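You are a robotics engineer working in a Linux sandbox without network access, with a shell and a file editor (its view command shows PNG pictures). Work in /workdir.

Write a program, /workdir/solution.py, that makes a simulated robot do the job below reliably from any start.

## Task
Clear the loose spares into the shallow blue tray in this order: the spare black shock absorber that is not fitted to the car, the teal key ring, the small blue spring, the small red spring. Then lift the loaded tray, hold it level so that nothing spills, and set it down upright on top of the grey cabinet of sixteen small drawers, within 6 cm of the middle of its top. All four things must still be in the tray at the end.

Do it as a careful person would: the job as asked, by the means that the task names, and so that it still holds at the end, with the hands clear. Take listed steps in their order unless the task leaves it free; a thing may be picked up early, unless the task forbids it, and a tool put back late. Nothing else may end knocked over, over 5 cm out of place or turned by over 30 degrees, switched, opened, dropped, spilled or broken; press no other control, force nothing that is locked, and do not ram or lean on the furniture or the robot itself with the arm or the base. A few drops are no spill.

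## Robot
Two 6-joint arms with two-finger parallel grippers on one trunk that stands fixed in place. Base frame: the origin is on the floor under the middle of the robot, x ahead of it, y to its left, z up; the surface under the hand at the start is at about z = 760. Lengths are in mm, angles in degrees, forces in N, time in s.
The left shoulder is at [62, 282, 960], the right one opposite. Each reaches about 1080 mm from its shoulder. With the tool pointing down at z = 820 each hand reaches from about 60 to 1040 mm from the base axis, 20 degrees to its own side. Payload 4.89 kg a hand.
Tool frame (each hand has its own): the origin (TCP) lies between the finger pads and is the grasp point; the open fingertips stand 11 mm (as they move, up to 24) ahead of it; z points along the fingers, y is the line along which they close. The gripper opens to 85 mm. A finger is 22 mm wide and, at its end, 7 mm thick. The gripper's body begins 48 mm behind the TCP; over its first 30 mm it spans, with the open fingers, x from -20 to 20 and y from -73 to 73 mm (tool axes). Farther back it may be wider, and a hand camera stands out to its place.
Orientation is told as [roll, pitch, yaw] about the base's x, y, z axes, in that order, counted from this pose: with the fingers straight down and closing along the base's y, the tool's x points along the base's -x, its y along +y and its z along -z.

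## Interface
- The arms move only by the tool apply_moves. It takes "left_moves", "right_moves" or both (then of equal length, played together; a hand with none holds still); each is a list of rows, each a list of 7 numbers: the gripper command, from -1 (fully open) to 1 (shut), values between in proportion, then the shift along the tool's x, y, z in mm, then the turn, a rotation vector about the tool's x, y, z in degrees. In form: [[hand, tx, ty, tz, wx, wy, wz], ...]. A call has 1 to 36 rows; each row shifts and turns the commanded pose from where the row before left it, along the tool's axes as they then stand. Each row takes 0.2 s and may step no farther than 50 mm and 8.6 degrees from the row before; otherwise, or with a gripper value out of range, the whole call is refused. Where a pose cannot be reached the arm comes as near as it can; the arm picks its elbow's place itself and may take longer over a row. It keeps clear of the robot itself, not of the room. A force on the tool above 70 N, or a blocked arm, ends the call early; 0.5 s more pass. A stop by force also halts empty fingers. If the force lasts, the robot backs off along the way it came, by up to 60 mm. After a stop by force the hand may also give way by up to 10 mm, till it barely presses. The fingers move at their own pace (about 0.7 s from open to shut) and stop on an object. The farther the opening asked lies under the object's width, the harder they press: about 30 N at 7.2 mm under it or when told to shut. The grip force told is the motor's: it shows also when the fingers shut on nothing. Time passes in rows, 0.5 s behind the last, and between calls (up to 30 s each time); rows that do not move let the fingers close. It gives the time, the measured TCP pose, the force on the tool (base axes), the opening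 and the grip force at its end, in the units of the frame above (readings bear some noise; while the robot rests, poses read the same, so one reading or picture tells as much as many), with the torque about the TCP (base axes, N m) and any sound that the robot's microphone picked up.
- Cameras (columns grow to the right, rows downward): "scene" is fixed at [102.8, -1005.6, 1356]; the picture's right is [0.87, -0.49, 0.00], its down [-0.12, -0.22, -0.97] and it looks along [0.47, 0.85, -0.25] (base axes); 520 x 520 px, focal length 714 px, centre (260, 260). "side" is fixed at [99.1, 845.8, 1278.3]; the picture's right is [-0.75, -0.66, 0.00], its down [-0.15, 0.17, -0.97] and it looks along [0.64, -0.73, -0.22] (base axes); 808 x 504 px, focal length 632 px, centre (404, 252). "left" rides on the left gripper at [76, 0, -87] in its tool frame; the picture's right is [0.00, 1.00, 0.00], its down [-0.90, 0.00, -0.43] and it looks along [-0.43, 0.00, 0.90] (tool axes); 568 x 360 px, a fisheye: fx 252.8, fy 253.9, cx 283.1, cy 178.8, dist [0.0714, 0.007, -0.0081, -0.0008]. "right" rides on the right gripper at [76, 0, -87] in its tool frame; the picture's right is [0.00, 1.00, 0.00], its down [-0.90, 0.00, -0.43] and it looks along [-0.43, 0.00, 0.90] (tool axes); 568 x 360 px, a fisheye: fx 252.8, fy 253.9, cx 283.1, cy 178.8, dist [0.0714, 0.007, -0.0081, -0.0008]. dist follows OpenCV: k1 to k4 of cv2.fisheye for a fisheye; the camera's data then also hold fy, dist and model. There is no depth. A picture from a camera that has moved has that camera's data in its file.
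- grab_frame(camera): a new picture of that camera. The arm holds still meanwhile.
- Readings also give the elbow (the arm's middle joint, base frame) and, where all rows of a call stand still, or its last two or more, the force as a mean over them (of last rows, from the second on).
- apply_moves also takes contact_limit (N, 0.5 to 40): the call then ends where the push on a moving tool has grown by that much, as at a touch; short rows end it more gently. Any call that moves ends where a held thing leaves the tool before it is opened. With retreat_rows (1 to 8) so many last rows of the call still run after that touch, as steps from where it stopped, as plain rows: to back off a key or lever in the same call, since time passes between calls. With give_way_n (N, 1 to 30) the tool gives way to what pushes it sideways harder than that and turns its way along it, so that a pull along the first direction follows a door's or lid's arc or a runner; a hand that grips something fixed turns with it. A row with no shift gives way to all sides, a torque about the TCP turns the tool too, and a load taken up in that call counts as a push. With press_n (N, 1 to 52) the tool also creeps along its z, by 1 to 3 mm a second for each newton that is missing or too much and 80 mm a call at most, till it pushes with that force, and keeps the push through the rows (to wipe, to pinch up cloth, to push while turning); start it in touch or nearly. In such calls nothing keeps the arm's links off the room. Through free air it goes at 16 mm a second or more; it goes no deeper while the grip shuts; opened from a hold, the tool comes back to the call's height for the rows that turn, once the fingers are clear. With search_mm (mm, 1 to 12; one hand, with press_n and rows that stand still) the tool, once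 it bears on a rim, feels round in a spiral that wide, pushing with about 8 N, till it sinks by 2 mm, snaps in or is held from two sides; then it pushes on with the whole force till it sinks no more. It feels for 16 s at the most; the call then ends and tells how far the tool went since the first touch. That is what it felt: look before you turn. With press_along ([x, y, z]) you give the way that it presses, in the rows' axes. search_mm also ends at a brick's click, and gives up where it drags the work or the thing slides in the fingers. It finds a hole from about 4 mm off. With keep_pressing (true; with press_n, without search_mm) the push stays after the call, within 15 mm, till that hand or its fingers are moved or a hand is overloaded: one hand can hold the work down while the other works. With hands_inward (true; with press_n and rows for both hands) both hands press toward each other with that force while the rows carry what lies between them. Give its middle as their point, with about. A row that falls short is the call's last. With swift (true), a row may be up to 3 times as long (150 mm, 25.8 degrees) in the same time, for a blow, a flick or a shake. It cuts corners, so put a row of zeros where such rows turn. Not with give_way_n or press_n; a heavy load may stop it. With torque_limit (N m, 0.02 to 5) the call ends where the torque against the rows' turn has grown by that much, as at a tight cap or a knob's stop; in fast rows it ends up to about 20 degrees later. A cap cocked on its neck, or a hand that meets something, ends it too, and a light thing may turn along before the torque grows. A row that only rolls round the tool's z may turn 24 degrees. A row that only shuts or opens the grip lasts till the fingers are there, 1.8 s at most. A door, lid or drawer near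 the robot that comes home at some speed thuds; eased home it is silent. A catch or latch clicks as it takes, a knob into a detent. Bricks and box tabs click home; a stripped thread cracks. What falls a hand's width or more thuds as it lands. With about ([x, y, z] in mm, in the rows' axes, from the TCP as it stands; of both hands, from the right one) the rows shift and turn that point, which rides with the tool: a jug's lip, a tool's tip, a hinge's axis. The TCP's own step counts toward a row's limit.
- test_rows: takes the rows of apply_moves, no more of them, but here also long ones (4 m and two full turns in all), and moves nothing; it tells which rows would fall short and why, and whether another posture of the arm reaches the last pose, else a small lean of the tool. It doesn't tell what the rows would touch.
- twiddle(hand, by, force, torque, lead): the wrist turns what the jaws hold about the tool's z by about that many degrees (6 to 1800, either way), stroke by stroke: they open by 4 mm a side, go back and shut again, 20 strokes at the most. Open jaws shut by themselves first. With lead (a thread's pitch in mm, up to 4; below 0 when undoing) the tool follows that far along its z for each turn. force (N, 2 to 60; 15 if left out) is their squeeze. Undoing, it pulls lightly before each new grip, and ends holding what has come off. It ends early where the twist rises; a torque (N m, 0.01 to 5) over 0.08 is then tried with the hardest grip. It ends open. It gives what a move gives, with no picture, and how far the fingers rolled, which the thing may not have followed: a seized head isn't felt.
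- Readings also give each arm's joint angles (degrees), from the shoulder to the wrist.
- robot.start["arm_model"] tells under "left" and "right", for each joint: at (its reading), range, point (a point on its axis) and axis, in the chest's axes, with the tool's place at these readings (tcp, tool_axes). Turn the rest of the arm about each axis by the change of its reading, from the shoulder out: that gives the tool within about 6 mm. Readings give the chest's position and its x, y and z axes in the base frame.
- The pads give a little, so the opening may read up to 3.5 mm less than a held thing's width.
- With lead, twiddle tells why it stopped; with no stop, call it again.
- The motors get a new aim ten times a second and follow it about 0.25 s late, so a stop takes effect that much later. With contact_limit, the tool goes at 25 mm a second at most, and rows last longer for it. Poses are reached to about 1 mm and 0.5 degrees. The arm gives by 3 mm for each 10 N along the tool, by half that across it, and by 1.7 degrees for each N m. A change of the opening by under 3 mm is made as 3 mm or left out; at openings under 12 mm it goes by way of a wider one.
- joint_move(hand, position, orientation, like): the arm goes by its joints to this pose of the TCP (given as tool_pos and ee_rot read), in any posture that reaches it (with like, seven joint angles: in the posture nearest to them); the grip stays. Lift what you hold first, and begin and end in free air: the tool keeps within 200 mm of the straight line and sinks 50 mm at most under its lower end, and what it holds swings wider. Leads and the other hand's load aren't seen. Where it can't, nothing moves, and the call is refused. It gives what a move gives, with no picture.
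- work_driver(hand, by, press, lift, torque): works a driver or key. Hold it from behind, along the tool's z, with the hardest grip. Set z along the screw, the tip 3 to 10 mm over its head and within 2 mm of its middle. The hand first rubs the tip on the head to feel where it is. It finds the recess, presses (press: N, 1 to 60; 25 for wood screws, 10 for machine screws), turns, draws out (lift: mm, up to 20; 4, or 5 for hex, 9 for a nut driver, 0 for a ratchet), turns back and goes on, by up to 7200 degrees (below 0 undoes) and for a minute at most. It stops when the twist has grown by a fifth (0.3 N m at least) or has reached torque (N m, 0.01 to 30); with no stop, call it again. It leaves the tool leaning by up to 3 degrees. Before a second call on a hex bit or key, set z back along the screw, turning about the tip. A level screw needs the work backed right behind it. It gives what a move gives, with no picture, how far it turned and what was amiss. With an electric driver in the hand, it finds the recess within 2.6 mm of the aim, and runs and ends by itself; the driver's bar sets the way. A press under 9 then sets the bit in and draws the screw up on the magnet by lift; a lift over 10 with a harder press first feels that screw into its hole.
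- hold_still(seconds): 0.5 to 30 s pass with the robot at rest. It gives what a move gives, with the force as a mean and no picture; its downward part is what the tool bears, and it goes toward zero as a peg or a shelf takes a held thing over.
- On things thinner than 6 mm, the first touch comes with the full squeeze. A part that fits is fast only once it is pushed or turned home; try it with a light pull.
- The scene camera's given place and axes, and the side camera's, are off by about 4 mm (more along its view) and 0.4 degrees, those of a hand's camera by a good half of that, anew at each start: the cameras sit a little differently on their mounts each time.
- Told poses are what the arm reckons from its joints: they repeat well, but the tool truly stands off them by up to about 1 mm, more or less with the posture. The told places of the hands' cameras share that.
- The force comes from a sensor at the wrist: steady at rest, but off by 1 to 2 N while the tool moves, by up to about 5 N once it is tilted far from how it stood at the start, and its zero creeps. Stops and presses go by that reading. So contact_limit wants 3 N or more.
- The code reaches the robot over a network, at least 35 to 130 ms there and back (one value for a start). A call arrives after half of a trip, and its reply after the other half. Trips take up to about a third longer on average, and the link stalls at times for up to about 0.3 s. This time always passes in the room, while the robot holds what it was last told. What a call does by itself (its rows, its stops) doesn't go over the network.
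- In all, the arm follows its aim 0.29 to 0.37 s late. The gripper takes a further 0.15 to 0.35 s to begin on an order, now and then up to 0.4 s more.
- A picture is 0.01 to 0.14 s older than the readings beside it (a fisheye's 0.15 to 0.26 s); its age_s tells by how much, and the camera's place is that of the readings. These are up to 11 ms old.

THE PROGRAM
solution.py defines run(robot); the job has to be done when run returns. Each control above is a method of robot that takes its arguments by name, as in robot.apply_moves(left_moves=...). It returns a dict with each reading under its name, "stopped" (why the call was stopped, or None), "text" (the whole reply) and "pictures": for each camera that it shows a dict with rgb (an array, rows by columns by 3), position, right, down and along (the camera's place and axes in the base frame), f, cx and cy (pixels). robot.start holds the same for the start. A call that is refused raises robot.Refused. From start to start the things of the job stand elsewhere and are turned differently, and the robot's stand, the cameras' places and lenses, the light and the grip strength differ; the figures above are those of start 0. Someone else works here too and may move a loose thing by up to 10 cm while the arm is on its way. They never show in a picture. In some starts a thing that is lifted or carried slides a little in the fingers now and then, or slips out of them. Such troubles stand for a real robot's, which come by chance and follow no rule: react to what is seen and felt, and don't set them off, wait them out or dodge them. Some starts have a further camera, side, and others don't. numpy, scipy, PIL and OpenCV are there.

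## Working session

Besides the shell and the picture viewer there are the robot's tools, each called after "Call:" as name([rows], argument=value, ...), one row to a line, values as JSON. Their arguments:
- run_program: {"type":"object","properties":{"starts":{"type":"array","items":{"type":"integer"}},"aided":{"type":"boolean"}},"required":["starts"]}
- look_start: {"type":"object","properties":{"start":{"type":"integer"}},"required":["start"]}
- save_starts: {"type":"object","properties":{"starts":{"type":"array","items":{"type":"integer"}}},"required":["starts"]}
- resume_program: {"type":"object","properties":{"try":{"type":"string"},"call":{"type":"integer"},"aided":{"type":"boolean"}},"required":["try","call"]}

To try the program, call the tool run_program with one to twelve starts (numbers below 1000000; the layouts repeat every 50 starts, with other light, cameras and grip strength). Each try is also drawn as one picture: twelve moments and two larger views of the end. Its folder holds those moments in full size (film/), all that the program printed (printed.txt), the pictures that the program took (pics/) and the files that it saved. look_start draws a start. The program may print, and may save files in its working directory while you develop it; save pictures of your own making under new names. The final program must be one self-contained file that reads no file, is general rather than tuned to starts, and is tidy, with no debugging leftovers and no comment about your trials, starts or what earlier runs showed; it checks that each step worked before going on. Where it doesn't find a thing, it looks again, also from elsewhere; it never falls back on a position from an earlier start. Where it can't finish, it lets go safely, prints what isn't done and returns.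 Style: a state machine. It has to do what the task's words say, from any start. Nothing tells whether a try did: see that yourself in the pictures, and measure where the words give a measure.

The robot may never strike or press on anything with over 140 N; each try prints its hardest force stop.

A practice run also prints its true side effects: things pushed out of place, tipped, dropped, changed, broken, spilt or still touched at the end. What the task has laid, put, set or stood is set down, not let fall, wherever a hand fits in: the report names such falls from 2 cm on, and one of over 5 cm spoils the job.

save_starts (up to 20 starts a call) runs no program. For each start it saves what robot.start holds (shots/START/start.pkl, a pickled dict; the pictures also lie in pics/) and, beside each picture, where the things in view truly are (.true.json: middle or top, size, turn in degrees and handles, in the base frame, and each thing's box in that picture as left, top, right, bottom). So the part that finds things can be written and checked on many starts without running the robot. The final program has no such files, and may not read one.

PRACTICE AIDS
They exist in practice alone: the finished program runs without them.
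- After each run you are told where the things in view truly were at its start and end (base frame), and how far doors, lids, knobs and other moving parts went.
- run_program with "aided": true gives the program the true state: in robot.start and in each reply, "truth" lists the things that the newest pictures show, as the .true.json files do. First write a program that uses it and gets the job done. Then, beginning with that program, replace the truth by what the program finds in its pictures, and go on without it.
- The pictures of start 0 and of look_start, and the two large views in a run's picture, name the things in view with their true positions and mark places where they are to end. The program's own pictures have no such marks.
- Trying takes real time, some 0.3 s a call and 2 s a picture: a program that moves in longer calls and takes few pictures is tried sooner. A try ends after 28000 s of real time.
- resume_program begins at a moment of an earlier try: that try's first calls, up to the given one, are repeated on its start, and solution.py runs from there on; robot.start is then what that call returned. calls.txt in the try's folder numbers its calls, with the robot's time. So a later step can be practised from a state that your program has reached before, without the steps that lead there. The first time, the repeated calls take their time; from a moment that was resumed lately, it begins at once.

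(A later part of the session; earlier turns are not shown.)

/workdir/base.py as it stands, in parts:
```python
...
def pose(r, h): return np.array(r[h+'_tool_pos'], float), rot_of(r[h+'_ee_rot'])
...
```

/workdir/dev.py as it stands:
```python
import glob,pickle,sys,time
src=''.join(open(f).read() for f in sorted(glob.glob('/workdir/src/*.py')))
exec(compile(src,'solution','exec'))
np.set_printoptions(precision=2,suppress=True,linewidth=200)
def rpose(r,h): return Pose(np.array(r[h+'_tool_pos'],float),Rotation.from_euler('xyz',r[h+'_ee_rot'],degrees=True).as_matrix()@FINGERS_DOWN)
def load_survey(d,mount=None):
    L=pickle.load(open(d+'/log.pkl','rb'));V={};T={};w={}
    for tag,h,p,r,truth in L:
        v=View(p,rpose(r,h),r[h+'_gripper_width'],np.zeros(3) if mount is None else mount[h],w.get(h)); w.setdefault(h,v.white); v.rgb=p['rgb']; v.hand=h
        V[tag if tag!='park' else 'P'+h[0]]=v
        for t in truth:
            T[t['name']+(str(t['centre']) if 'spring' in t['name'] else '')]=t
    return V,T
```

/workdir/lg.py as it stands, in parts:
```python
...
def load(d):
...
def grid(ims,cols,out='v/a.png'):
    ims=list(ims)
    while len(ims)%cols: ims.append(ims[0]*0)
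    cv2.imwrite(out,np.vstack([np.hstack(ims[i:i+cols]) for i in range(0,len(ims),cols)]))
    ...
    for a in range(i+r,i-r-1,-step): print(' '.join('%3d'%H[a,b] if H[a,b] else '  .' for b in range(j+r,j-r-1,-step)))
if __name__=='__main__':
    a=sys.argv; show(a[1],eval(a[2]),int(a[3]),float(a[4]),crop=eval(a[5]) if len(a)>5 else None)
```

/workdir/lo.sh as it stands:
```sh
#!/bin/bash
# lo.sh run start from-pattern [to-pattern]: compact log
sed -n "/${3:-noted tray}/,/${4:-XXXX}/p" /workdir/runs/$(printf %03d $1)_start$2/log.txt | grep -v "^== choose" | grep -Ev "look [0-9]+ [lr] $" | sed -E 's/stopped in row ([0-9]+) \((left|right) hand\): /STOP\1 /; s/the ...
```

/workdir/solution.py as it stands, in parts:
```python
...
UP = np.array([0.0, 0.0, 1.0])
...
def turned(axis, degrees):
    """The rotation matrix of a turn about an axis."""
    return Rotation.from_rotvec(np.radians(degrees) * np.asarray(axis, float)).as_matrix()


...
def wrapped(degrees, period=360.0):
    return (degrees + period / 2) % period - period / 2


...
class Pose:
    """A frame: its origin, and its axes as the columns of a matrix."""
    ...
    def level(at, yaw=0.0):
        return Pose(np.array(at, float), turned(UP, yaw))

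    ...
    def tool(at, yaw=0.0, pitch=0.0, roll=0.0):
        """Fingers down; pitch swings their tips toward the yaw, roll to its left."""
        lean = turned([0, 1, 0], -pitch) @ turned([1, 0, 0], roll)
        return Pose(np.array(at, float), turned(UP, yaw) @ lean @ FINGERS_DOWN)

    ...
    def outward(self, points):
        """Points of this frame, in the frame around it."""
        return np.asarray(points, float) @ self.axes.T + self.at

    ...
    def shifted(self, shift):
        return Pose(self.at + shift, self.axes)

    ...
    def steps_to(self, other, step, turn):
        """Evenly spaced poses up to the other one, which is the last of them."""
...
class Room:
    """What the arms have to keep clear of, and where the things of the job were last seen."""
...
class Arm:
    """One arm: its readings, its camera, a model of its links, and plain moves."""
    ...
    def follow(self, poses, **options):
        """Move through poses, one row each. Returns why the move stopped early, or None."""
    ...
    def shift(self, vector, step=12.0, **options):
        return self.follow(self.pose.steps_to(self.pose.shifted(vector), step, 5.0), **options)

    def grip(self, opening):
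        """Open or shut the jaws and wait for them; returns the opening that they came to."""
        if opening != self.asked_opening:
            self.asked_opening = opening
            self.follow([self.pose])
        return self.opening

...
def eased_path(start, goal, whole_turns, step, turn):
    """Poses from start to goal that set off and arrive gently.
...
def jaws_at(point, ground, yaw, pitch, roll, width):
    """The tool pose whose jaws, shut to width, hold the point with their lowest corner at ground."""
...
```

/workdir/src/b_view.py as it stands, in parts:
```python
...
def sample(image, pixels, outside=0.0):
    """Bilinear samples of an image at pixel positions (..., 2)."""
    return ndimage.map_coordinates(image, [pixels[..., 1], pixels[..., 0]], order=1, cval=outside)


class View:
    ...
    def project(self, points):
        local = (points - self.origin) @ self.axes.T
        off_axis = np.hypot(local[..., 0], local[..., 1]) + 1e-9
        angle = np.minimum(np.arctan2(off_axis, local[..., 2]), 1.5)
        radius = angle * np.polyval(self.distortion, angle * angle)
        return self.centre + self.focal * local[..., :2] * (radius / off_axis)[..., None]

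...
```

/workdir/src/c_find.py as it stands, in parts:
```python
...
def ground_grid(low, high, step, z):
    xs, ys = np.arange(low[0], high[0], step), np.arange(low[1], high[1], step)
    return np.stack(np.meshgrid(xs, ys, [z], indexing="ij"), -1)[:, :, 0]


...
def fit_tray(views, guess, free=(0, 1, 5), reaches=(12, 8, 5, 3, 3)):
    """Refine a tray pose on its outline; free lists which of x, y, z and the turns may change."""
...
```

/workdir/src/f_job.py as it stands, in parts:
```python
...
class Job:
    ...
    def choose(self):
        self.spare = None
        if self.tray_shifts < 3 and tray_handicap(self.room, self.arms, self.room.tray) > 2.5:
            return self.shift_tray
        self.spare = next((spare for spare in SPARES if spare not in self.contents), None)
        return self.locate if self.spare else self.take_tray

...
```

View /workdir/v/a.png

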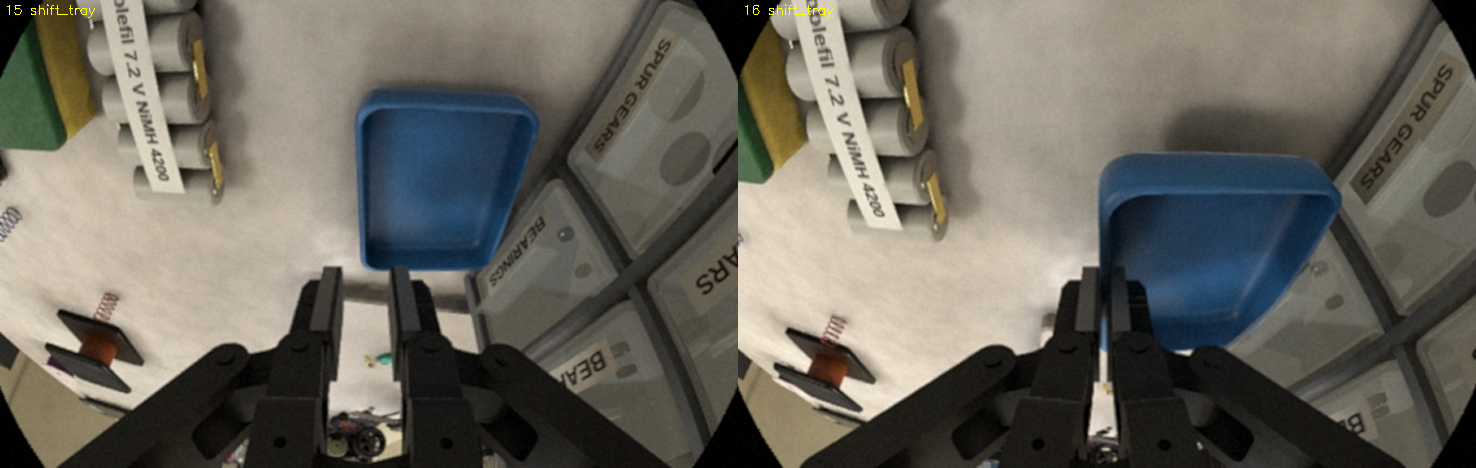

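```bash
cd /workdir && W=150 ./lo.sh 11 3 "== pick shock" "== locate blue" | grep -v "n1 t.* w 85" ; python lg.py runs/011_start3 "[16,19,20,23,26,27]" 3 0.9
```

```text
== pick shock absorber cpu 9
 #34 r n1 t57 [877.1 -243.3 911.2] [0.4 -16.2 -60.1] w 34.6 0.1 F [-1.0 0.1 1.3] 
 #35 r n25 t62 [835.9 -281.0 848.1] [-4.3 6.1 -88.0] w 34.6 0.1 F [-0.4 0.5 0.3] 
 #37 r n33 t68 [836.5 -281.9 798.4] [-3.8 5.7 -88.0] w 34.6 0.1 F [-0.7 -0.1 0.6] STOP24 touch
 lower goal [836.2 -281.4 797.7] yaw -88 pitch -6 roll 4 above 0.7 cost 4.4
 #38 r n1 t69 [836.4 -281.6 799.4] [-3.8 5.7 -88.0] w 34.6 0.1 F [-0.6 0.1 -0.1] 
 #39 r n1 t70 [836.4 -281.6 799.4] [-3.8 5.8 -88.0] w 15.8 32.7 F [-0.4 0.1 0.3] 
 #40 r n7 t73 [836.0 -281.9 850.0] [-3.8 5.7 -88.0] w 15.8 32.5 F [-0.7 -0.2 -1.2] 
 #41 look 17 r shock abs [835.0 -278.0 831.0] -79
== put shock absorber cpu 9
 #42 r n18 t77 [532.5 -60.4 875.7] [-0.3 0.0 -89.9] w 15.8 32.8 F [-0.1 0.3 0.3] 
 #43 look 18 r shock abs [533.0 -58.0 857.0] -81 tilt 7
 noted tray [533.0 -9.3 760.0] yaw 149.5 tilt 0.0
 #44 r n33 t85 [514.9 2.7 825.2] [-4.1 5.7 57.5] w 15.8 32.5 F [-0.9 0.2 0.5] 
 #45 look 19 r shock abs [513.0 -2.0 807.0] 66
 #46 r n21 t88 [515.4 2.4 800.8] [-3.5 5.6 57.6] w 15.8 32.4 F [0.1 0.1 1.4] STOP11 touch
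 lower goal [515.1 2.5 791.1] yaw 57 pitch -6 roll 4 above 9.7 cost 4.4
 #47 r n1 t89 [515.4 2.4 800.9] [-3.5 5.6 57.5] w 20.5 0.1 F [-0.3 0.0 0.9] 
 #48 r n7 t91 [515.0 2.3 850.9] [-3.5 5.6 57.5] w 20.5 0.0 F [-0.8 0.2 -0.1] 
 #50 r n4 t94 [558.2 34.5 874.9] [-0.2 0.3 59.9] w 85.1 0.1 F [-0.9 -0.6 0.2] 
 #51 look 20 r shock abs [520.0 -1.0 772.0] 64 tilt 36 | parts tra [532.0 -9.0 770.0] -30
 noted tray [532.2 -7.9 760.0] yaw 149.9 tilt 0.0
== locate key ring cpu 10
 #52 r n19 t99 [969.9 -63.3 914.3] [-15.1 -24.3 60.1] w 85.1 0.1 F [-1.3 0.9 2.2] 
 #54 r n5 t101 [884.2 2.2 887.7] [-15.0 -23.9 60.0] w 85.1 0.0 F [-0.1 -0.2 0.6] 
 noted key ring [969.6 -27.0 772.5] yaw 105.5 tilt 0.0 [44.0 17.0 7.0]
== pick key ring cpu 10
 #56 r n1 t103 [884.1 1.9 887.8] [-14.9 -23.9 60.0] w 46.5 0.1 F [0.0 0.0 0.6] 
 #57 r n36 t111 [716.4 -28.7 888.1] [6.0 20.3 -101.0] w 46.5 0.0 F [-1.1 0.5 -0.2] 
 #58 r n11 t114 [962.5 -31.7 851.7] [8.2 23.9 -114.5] w 46.5 0.0 F [-1.9 1.5 0.1] 
 #60 r n33 t120 [963.2 -33.0 800.4] [7.7 24.1 -114.7] w 46.5 0.0 F [-0.7 0.1 0.9] STOP26 touch
 lower goal [963.2 -33.3 801.6] yaw -114 pitch -24 roll -8 above -1.2 cost 7.8
 #61 r n1 t121 [963.2 -33.1 801.5] [7.7 24.1 -114.6] w 46.5 0.0 F [-0.4 0.6 -0.5] 
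 #62 r n1 t122 [963.7 -33.3 805.4] [7.9 24.2 -114.6] w 0.0 23.1 F [-1.4 -0.6 4.0] 
 !! check_grip the key ring is not in the hand
== recover key ring cpu 11
 #63 r n1 t124 [963.8 -33.3 805.6] [7.7 24.1 -114.6] w 24.8 0.1 F [-0.5 0.0 -0.4] 
 #64 r n7 t126 [963.9 -33.3 851.9] [7.7 24.1 -114.6] w 24.8 0.0 F [-1.1 0.0 0.0] 
 #65 r n1 t128 [963.8 -33.1 852.0] [7.8 24.1 -114.6] w 84.8 0.1 F [-1.4 0.8 -0.1] 
== locate key ring cpu 11
 #66 r n36 t136 [732.6 -60.6 899.8] [-13.0 -20.3 44.8] w 85.1 0.0 F [-0.3 0.5 0.4] 
 #67 r n11 t139 [973.1 -62.2 899.1] [-14.8 -23.8 60.1] w 85.1 0.0 F [-1.4 0.8 0.0] 
 #68 look 24 r key ring [970.0 -18.0 777.0] 100
 #69 r n5 t141 [888.6 0.2 873.6] [-15.1 -24.1 60.1] w 85.1 0.1 F [-0.4 0.4 0.8] 
 noted key ring [976.5 -23.4 771.1] yaw 86.5 tilt 0.0 [44.0 17.0 7.0]
== pick key ring cpu 11
 #71 r n1 t143 [888.7 0.1 873.4] [-15.0 -24.1 60.1] w 41.2 0.0 F [-0.4 0.0 0.7] 
 #72 r n5 t145 [971.1 -27.8 848.7] [-3.9 -24.1 56.0] w 41.2 0.1 F [-0.5 0.3 -0.1] 
 #74 r n33 t151 [970.7 -27.8 799.4] [-3.9 -24.2 56.5] w 41.2 0.3 F [-1.0 -0.4 1.0] STOP26 touch
 lower goal [970.6 -27.2 799.5] yaw 56 pitch 24 roll 4 above -0.1 cost 4.4
 #75 r n1 t152 [970.7 -27.6 800.2] [-4.0 -24.2 56.6] w 41.2 0.1 F [-0.9 0.0 0.1] 
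 #76 r n1 t153 [970.8 -27.8 803.0] [-4.0 -24.2 56.6] w 19.1 32.6 F [-0.4 -0.5 3.3] 
 #77 r n7 t155 [971.1 -27.8 850.2] [-4.0 -24.2 56.6] w 19.1 32.9 F [-0.3 -0.2 -0.5] 
 #78 look 27 r key ring [973.0 -14.0 824.0] 83 tilt 1
== put key ring cpu 12
 #79 r n19 t160 [556.5 34.7 874.8] [-0.3 0.0 60.1] w 19.1 32.9 F [0.1 -0.2 0.3] 
 #80 look 28 r key ring [551.0 39.0 846.0] 89 tilt 24
 noted tray [531.9 -7.7 760.0] yaw 149.9 tilt 0.0
 #81 r n15 t164 [539.9 -24.6 830.6] [-4.0 -23.9 20.4] w 19.1 33.0 F [-0.8 1.0 0.3] 
 #82 look 29 r key ring [550.0 -15.0 804.0] 46 tilt 1
 #83 r n21 t169 [539.6 -24.2 794.0] [-3.7 -24.3 19.8] w 19.1 33.1 F [-0.2 0.4 1.7] STOP21 touch
 lower goal [539.1 -24.1 794.9] yaw 20 pitch 24 roll 4 above -0.9 cost 4.4
 #84 r n1 t171 [539.6 -24.2 794.0] [-3.7 -24.3 19.8] w 23.8 0.1 F [-0.5 0.9 1.1] 
 #85 r n7 t173 [539.1 -24.6 843.6] [-3.7 -24.3 19.8] w 23.8 0.0 F [-0.3 0.5 0.1] 
 #86 r n1 t175 [539.2 -24.6 843.7] [-3.7 -24.3 19.8] w 84.8 0.0 F [-0.6 0.4 -0.2] 
 #87 r n7 t177 [574.4 17.4 874.6] [-0.3 -0.1 29.6] w 84.8 0.0 F [-1.0 -0.6 -0.7] 
 #88 look 30 r key ring [550.0 -15.0 767.0] 45
 noted tray [533.3 -8.2 760.0] yaw 149.9 tilt 0.0
== locate blue spring cpu 12
```

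View /workdir/v/a.png

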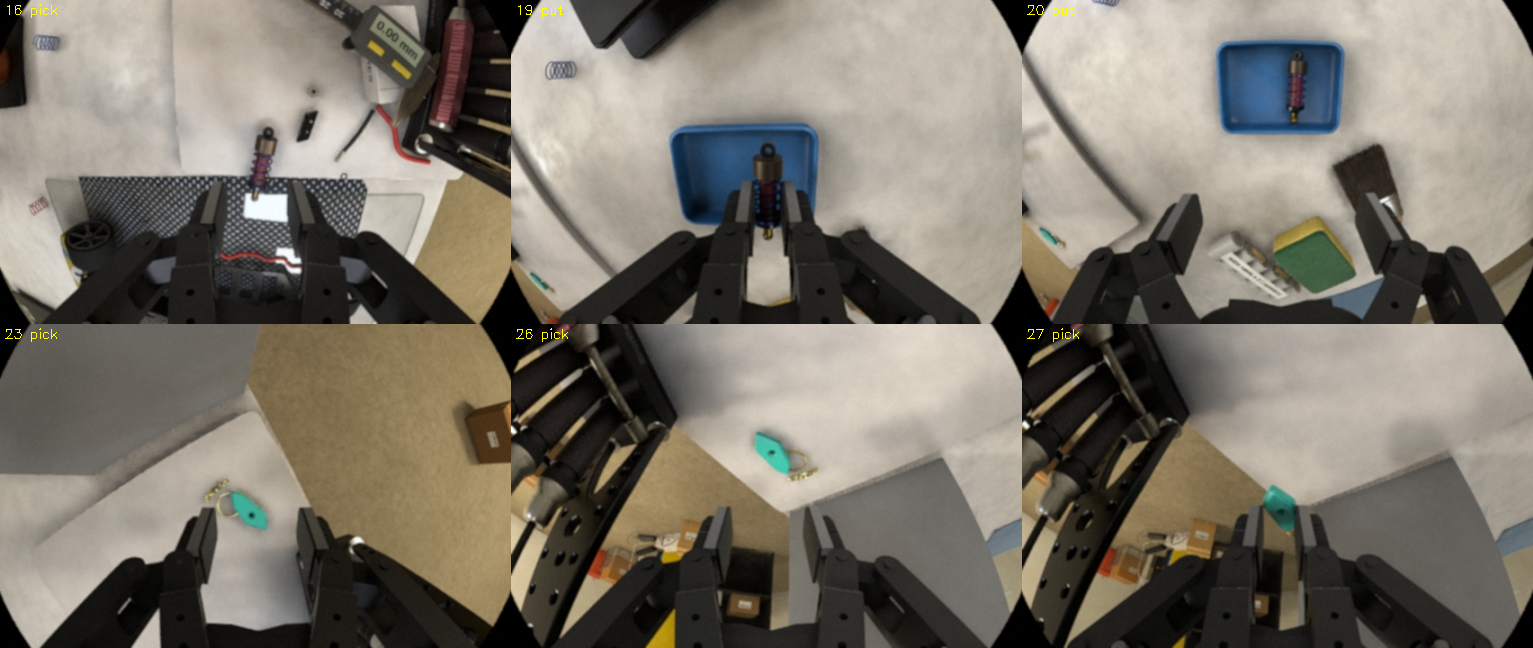

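```bash
cd /workdir && cat > exp_fob.py <<'E'

def run(robot):
    arm = Arm(robot, "right"); left = Arm(robot, "left"); room = Room(); out = open('exp.txt', 'w')
    def go(a, p): a.follow(eased_path(a.pose, p, 0, 45, 8))
    def truth():
        r = robot.grab_frame(camera="right")
        t = [t for t in r['truth'] if t['name'] == 'key ring']
        if not t:
            t = [t for t in robot.grab_frame(camera="scene")['truth'] if t['name'] == 'key ring']
        return t[0]
    def fob(t):
        p = Pose.level(t['centre'], t['yaw']); return Pose.level(p.outward([-6.0, -3.0, 0]), t['yaw'] - 11)
    go(left, left.rest); go(arm, Pose.tool([800, -100, 900]))
    home = np.array([815., -90., 776.5])
    for pitch, roll, skew, dx, back in TRIALS:
        t = truth(); f = fob(t)
        if abs(f.at[2] - 777) > 2 or t.get('tilt', 0) > 5: print('odd', t, file=out, flush=True); break
        yaw = wrapped(f.yaw + skew - 10, 180) + 10
        s = np.radians(skew); opening = round(np.hypot(44 * np.sin(s), 17 * np.cos(s))) + 15
        g = jaws_at(f.at + turned(UP, yaw) @ [dx, 0, 0], 774.0, yaw, pitch, roll, 17)
        arm.grip(opening); go(arm, g.shifted(30 * UP))
        path = arm.pose.steps_to(g.shifted(5 * UP), 5, 2); path += path[-1].steps_to(g.shifted(-8 * UP), 0.8, 2)
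        arm.follow(path, contact_limit=4); z0 = arm.pose.at[2]
        if back: arm.shift(back * UP)
        z1 = arm.pose.at[2]; w = arm.grip(0); z2 = arm.pose.at[2]
        st = arm.shift(15 * UP, step=5); w2 = arm.opening
        t2 = truth(); f2 = fob(t2); rel = (f2.at - (arm.pose.outward([0, 0, 24]))) @ turned(UP, yaw)
        print('p%d r%d s%d dx%d b%.1f: touch %.1f back %.1f rise %.1f w %.1f %.1f lifted %.1f tilt %s skew now %.0f rel %s %s' % (pitch, roll, skew, dx, back, z0 - g.at[2], z1 - z0, z2 - z1, w, w2, t2['centre'][2] - 777, t2.get('tilt'), wrapped(yaw - f2.yaw, 180), rel[:2].round(), 'LOST' if w2 < 5 else ''), file=out, flush=True)
        if w2 > 5:
            turn = turned(UP, wrapped(10 - f2.yaw, 180))
            go(arm, Pose(home + turn @ (arm.pose.at - f2.at) + (f2.at[2] - 776.5) * UP, turn @ arm.pose.axes))
            arm.shift(-22 * UP, step=1.5, contact_limit=4)
        arm.grip(opening); arm.shift(45 * UP)
E
mkexp(){ cat src/[a-e]*.py > solution.py; echo "TRIALS=$1" >> solution.py; cat exp_fob.py >> solution.py; }
mkexp "[(p,r,s,dx,b) for p,r,s,dx,b in [(0,0,0,0,1.5),(0,0,30,0,1.5),(0,0,-30,0,1.5),(0,0,50,0,1.5),(0,0,-50,0,1.5),(0,0,70,0,1.5),(0,0,-70,0,1.5),(24,0,0,0,1.5),(24,0,0,4,1.5),(24,0,0,-4,1.5),(24,0,0,8,1.5),(24,0,20,0,1.5),(24,0,-20,0,1.5),(24,0,40,0,1.5),(24,0,-40,0,1.5),(24,0,40,0,0),(24,0,-40,0,0),(24,0,40,4,0),(24,0,-40,4,0),(36,0,0,0,0),(36,0,0,4,0),(36,0,30,4,0),(36,0,-30,4,0),(0,8,0,0,0),(0,-8,0,0,0),(0,14,0,0,0),(0,-14,0,0,0),(24,8,0,3,0),(24,-8,0,3,0),(12,0,40,2,0),(12,0,-40,2,0)]]"
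```

```text
(no output)
```

Call:
run_program(starts=[11], aided=true)

```text
start 11: the program ran to its end; ended at 563 s after 330 calls; force stops 1, the hardest at 70 N; side effects: none; picture: runs/012_start11/film.png
truly, at the start (base frame, mm): shock absorber middle [834.0, -278.0, 781.0], turned -90.0 degrees; parts tray middle [633.0, -171.0, 770.0], turned -130.0 degrees; key ring middle [799.0, -100.0, 777.0], turned 24.0 degrees; shock spring middle [614.0, -77.0, 772.0], turned 158.0 degrees; shock spring middle [556.0, -78.0, 772.0], turned 142.0 degrees; small parts cabinet top top [935.0, 265.0, 1060.0], turned -90.0 degrees
truly, at the end (base frame, mm): shock absorber middle [834.0, -278.0, 781.0], turned -90.0 degrees; parts tray middle [633.0, -171.0, 770.0], turned -130.0 degrees; key ring middle [820.0, -84.0, 777.0], turned 21.0 degrees; shock spring middle [614.0, -77.0, 772.0], turned 158.0 degrees; shock spring middle [556.0, -78.0, 772.0], turned 142.0 degrees; small parts cabinet top top [935.0, 265.0, 1060.0], turned -90.0 degrees; plastic pit board middle [890.0, -123.0, 767.0], turned -90.0 degrees; digital caliper middle [885.0, -187.0, 805.0], turned -90.0 degrees; small sealed box middle [919.0, -189.0, 786.0], turned -90.0 degrees; wheel hex spacer middle [868.0, -220.0, 776.0], turned -90.0 degrees; hex driver middle [987.0, -111.0, 849.0], turned -95.0 degrees; hex driver middle [985.0, -131.0, 849.0], turned -95.0 degrees; wire connector middle [866.0, -246.0, 776.0], turned -90.0 degrees; hex driver middle [984.0, -152.0, 849.0], turned -95.0 degrees; nut driver middle [962.0, -163.0, 803.0], turned -90.0 degrees; hex driver middle [982.0, -172.0, 849.0], turned -95.0 degrees
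```

```bash
cd /workdir && cat runs/012_start11/exp.txt
```

```text
p0 r0 s0 dx0 b1.5: touch 0.3 back 1.1 rise 0.4 w 18.2 18.2 lifted 14.0 tilt 0 skew now 2 rel [-0. -0.] 
p0 r0 s30 dx0 b1.5: touch -2.5 back 0.8 rise 3.3 w 17.5 17.5 lifted 15.0 tilt 3 skew now 4 rel [-1. -0.] 
p0 r0 s-30 dx0 b1.5: touch -0.4 back 1.1 rise 0.8 w 18.5 18.5 lifted 14.0 tilt 0 skew now -4 rel [-1.  0.] 
p0 r0 s50 dx0 b1.5: touch -4.1 back 0.9 rise 2.4 w 22.4 22.4 lifted 13.0 tilt 1 skew now 23 rel [-6.  0.] 
p0 r0 s-50 dx0 b1.5: touch -0.3 back 0.9 rise 1.2 w 18.2 18.2 lifted 13.0 tilt 0 skew now -3 rel [-3. -1.] 
p0 r0 s70 dx0 b1.5: touch -5.5 back 1.1 rise 1.9 w 41.9 41.9 lifted 12.0 tilt 0 skew now 69 rel [ 0. -1.] 
p0 r0 s-70 dx0 b1.5: touch -2.1 back 1.0 rise 2.4 w 24.1 18.5 lifted 11.0 tilt 0 skew now -7 rel [-0.  1.] 
p24 r0 s0 dx0 b1.5: touch -1.6 back 1.2 rise 0.0 w 17.5 17.5 lifted 15.0 tilt 0 skew now 0 rel [-3. -1.] 
p24 r0 s0 dx4 b1.5: touch -1.4 back 0.8 rise 0.0 w 16.8 16.8 lifted 15.0 tilt 0 skew now 1 rel [-8. -0.] 
p24 r0 s0 dx-4 b1.5: touch -1.8 back 1.0 rise 0.1 w 18.2 18.2 lifted 15.0 tilt 0 skew now 1 rel [-1. -1.] 
p24 r0 s0 dx8 b1.5: touch -1.4 back 1.1 rise 0.3 w 15.8 15.8 lifted 15.0 tilt 0 skew now 2 rel [-12.  -0.] 
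p24 r0 s20 dx0 b1.5: touch -2.2 back 1.2 rise 1.3 w 18.5 18.5 lifted 14.0 tilt 1 skew now 13 rel [-2. -1.] 
p24 r0 s-20 dx0 b1.5: touch -2.0 back 1.0 rise 0.5 w 18.5 18.5 lifted 14.0 tilt 0 skew now -7 rel [-2.  1.] 
p24 r0 s40 dx0 b1.5: touch -2.9 back 0.8 rise 1.8 w 17.5 17.5 lifted 13.0 tilt 1 skew now 7 rel [-2. -1.] 
p24 r0 s-40 dx0 b1.5: touch -3.1 back 0.8 rise 4.8 w 18.8 0.0 lifted 0.0 tilt 0 skew now -41 rel [ 7. 20.] LOST
p24 r0 s40 dx0 b0.0: touch -3.1 back 0.0 rise 2.9 w 18.5 18.5 lifted 11.0 tilt 2 skew now 14 rel [-0. -2.] 
p24 r0 s-40 dx0 b0.0: touch -3.1 back 0.0 rise 2.4 w 19.1 19.1 lifted 14.0 tilt 0 skew now -13 rel [2. 1.] 
p24 r0 s40 dx4 b0.0: touch -3.2 back 0.0 rise 2.2 w 24.1 24.1 lifted 12.0 tilt 0 skew now 30 rel [-9.  0.] 
p24 r0 s-40 dx4 b0.0: touch -3.1 back 0.0 rise 4.6 w 19.1 19.1 lifted 10.0 tilt 0 skew now -14 rel [-3.  1.] 
p36 r0 s0 dx0 b0.0: touch -1.2 back 0.0 rise 0.5 w 18.2 18.2 lifted 13.0 tilt 0 skew now 0 rel [-2. -0.] 
p36 r0 s0 dx4 b0.0: touch -1.4 back 0.0 rise 0.7 w 17.5 17.5 lifted 14.0 tilt 0 skew now -1 rel [-6. -1.] 
p36 r0 s30 dx4 b0.0: touch -2.1 back 0.0 rise 1.6 w 18.5 18.5 lifted 13.0 tilt 0 skew now 15 rel [-4. -1.] 
p36 r0 s-30 dx4 b0.0: touch -2.1 back 0.0 rise 1.5 w 18.8 18.8 lifted 13.0 tilt 1 skew now -10 rel [-2.  1.] 
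p0 r8 s0 dx0 b0.0: touch -1.1 back 0.0 rise 0.1 w 18.5 18.5 lifted 15.0 tilt 0 skew now -1 rel [1. 0.] 
p0 r-8 s0 dx0 b0.0: touch -0.0 back 0.0 rise 3.1 w 0.0 0.0 lifted 0.0 tilt 0 skew now 9 rel [  0. -12.] LOST
p0 r14 s0 dx0 b0.0: touch -0.4 back 0.0 rise 1.9 w 0.0 0.0 lifted 0.0 tilt 0 skew now 7 rel [1. 8.] LOST
p0 r-14 s0 dx0 b0.0: touch -0.3 back 0.0 rise 1.9 w 0.0 0.0 lifted 0.0 tilt 0 skew now -3 rel [ 0. -9.] LOST
p24 r8 s0 dx3 b0.0: touch -0.8 back 0.0 rise 0.0 w 17.5 17.5 lifted 14.0 tilt 0 skew now -1 rel [-6. -0.] 
p24 r-8 s0 dx3 b0.0: touch -1.0 back 0.0 rise 0.0 w 17.5 17.5 lifted 14.0 tilt 0 skew now 0 rel [-6.  0.] 
p12 r0 s40 dx2 b0.0: touch -3.2 back 0.0 rise 2.5 w 17.2 17.2 lifted 12.0 tilt 0 skew now 5 rel [-8. -1.] 
p12 r0 s-40 dx2 b0.0: touch -3.3 back 0.0 rise 3.2 w 25.7 25.7 lifted 11.0 tilt 0 skew now -34 rel [-3.  1.] 
```

```bash
cd /workdir && cat > t7.py <<'E'
from lg import *
def tray_true(v):
    t=v.truth['parts tray'][0]; return Pose.level([*t['centre'][:2],t['centre'][2]-10],t['yaw'])
if __name__=='__main__':
  ims=[]
  for d in ['runs/010_start11','runs/011_start3','runs/011_start10','runs/011_start19']:
    V=load(d); i=[k for k,v in enumerate(V) if v.e['state']=='take_tray'][0]
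    for v in (V[i-1],V[i]):
        tray=fit_tray([v],tray_true(v))
        g=tray.outward(ground_grid((-42,-56),(42,56),0.4,12)[...,[1,0,2]]); px=v.project(g)
        rgb=np.stack([sample(v.rgb[...,c].astype(float),px) for c in range(3)],-1)
        r,b,l=[sample(x,px) for x in (v.red,v.blue,v.light)]
        r0,b0=np.median(r[20:-20,20:-20]),np.median(b[20:-20,20:-20]); print(d,v.hand,round(r0,2),round(b0,2),round(np.median(l),2))
        f=lambda x,s:np.repeat(np.clip(128+x*s,0,255)[...,None],3,2)
        ims+=[np.hstack([rgb[...,::-1],f(r-r0,70),f(b-b0,400)]).astype(np.uint8)]
  grid(ims,2); 
E
python t7.py; python -c "
import cv2;i=cv2.imread('/workdir/v/a.png');cv2.imwrite('/workdir/v/a.png',cv2.resize(i,None,fx=0.85,fy=0.85,interpolation=cv2.INTER_AREA))"
```

```text
Traceback (most recent call last):
  File "/workdir/t7.py", line 13, in <module>
    r0,b0=np.median(r[20:-20,20:-20]),np.median(b[20:-20,20:-20]); print(d,v.hand,round(r0,2),round(b0,2),round(np.median(l),2))
                                                                           ^^^^^^
AttributeError: 'View' object has no attribute 'hand'
```

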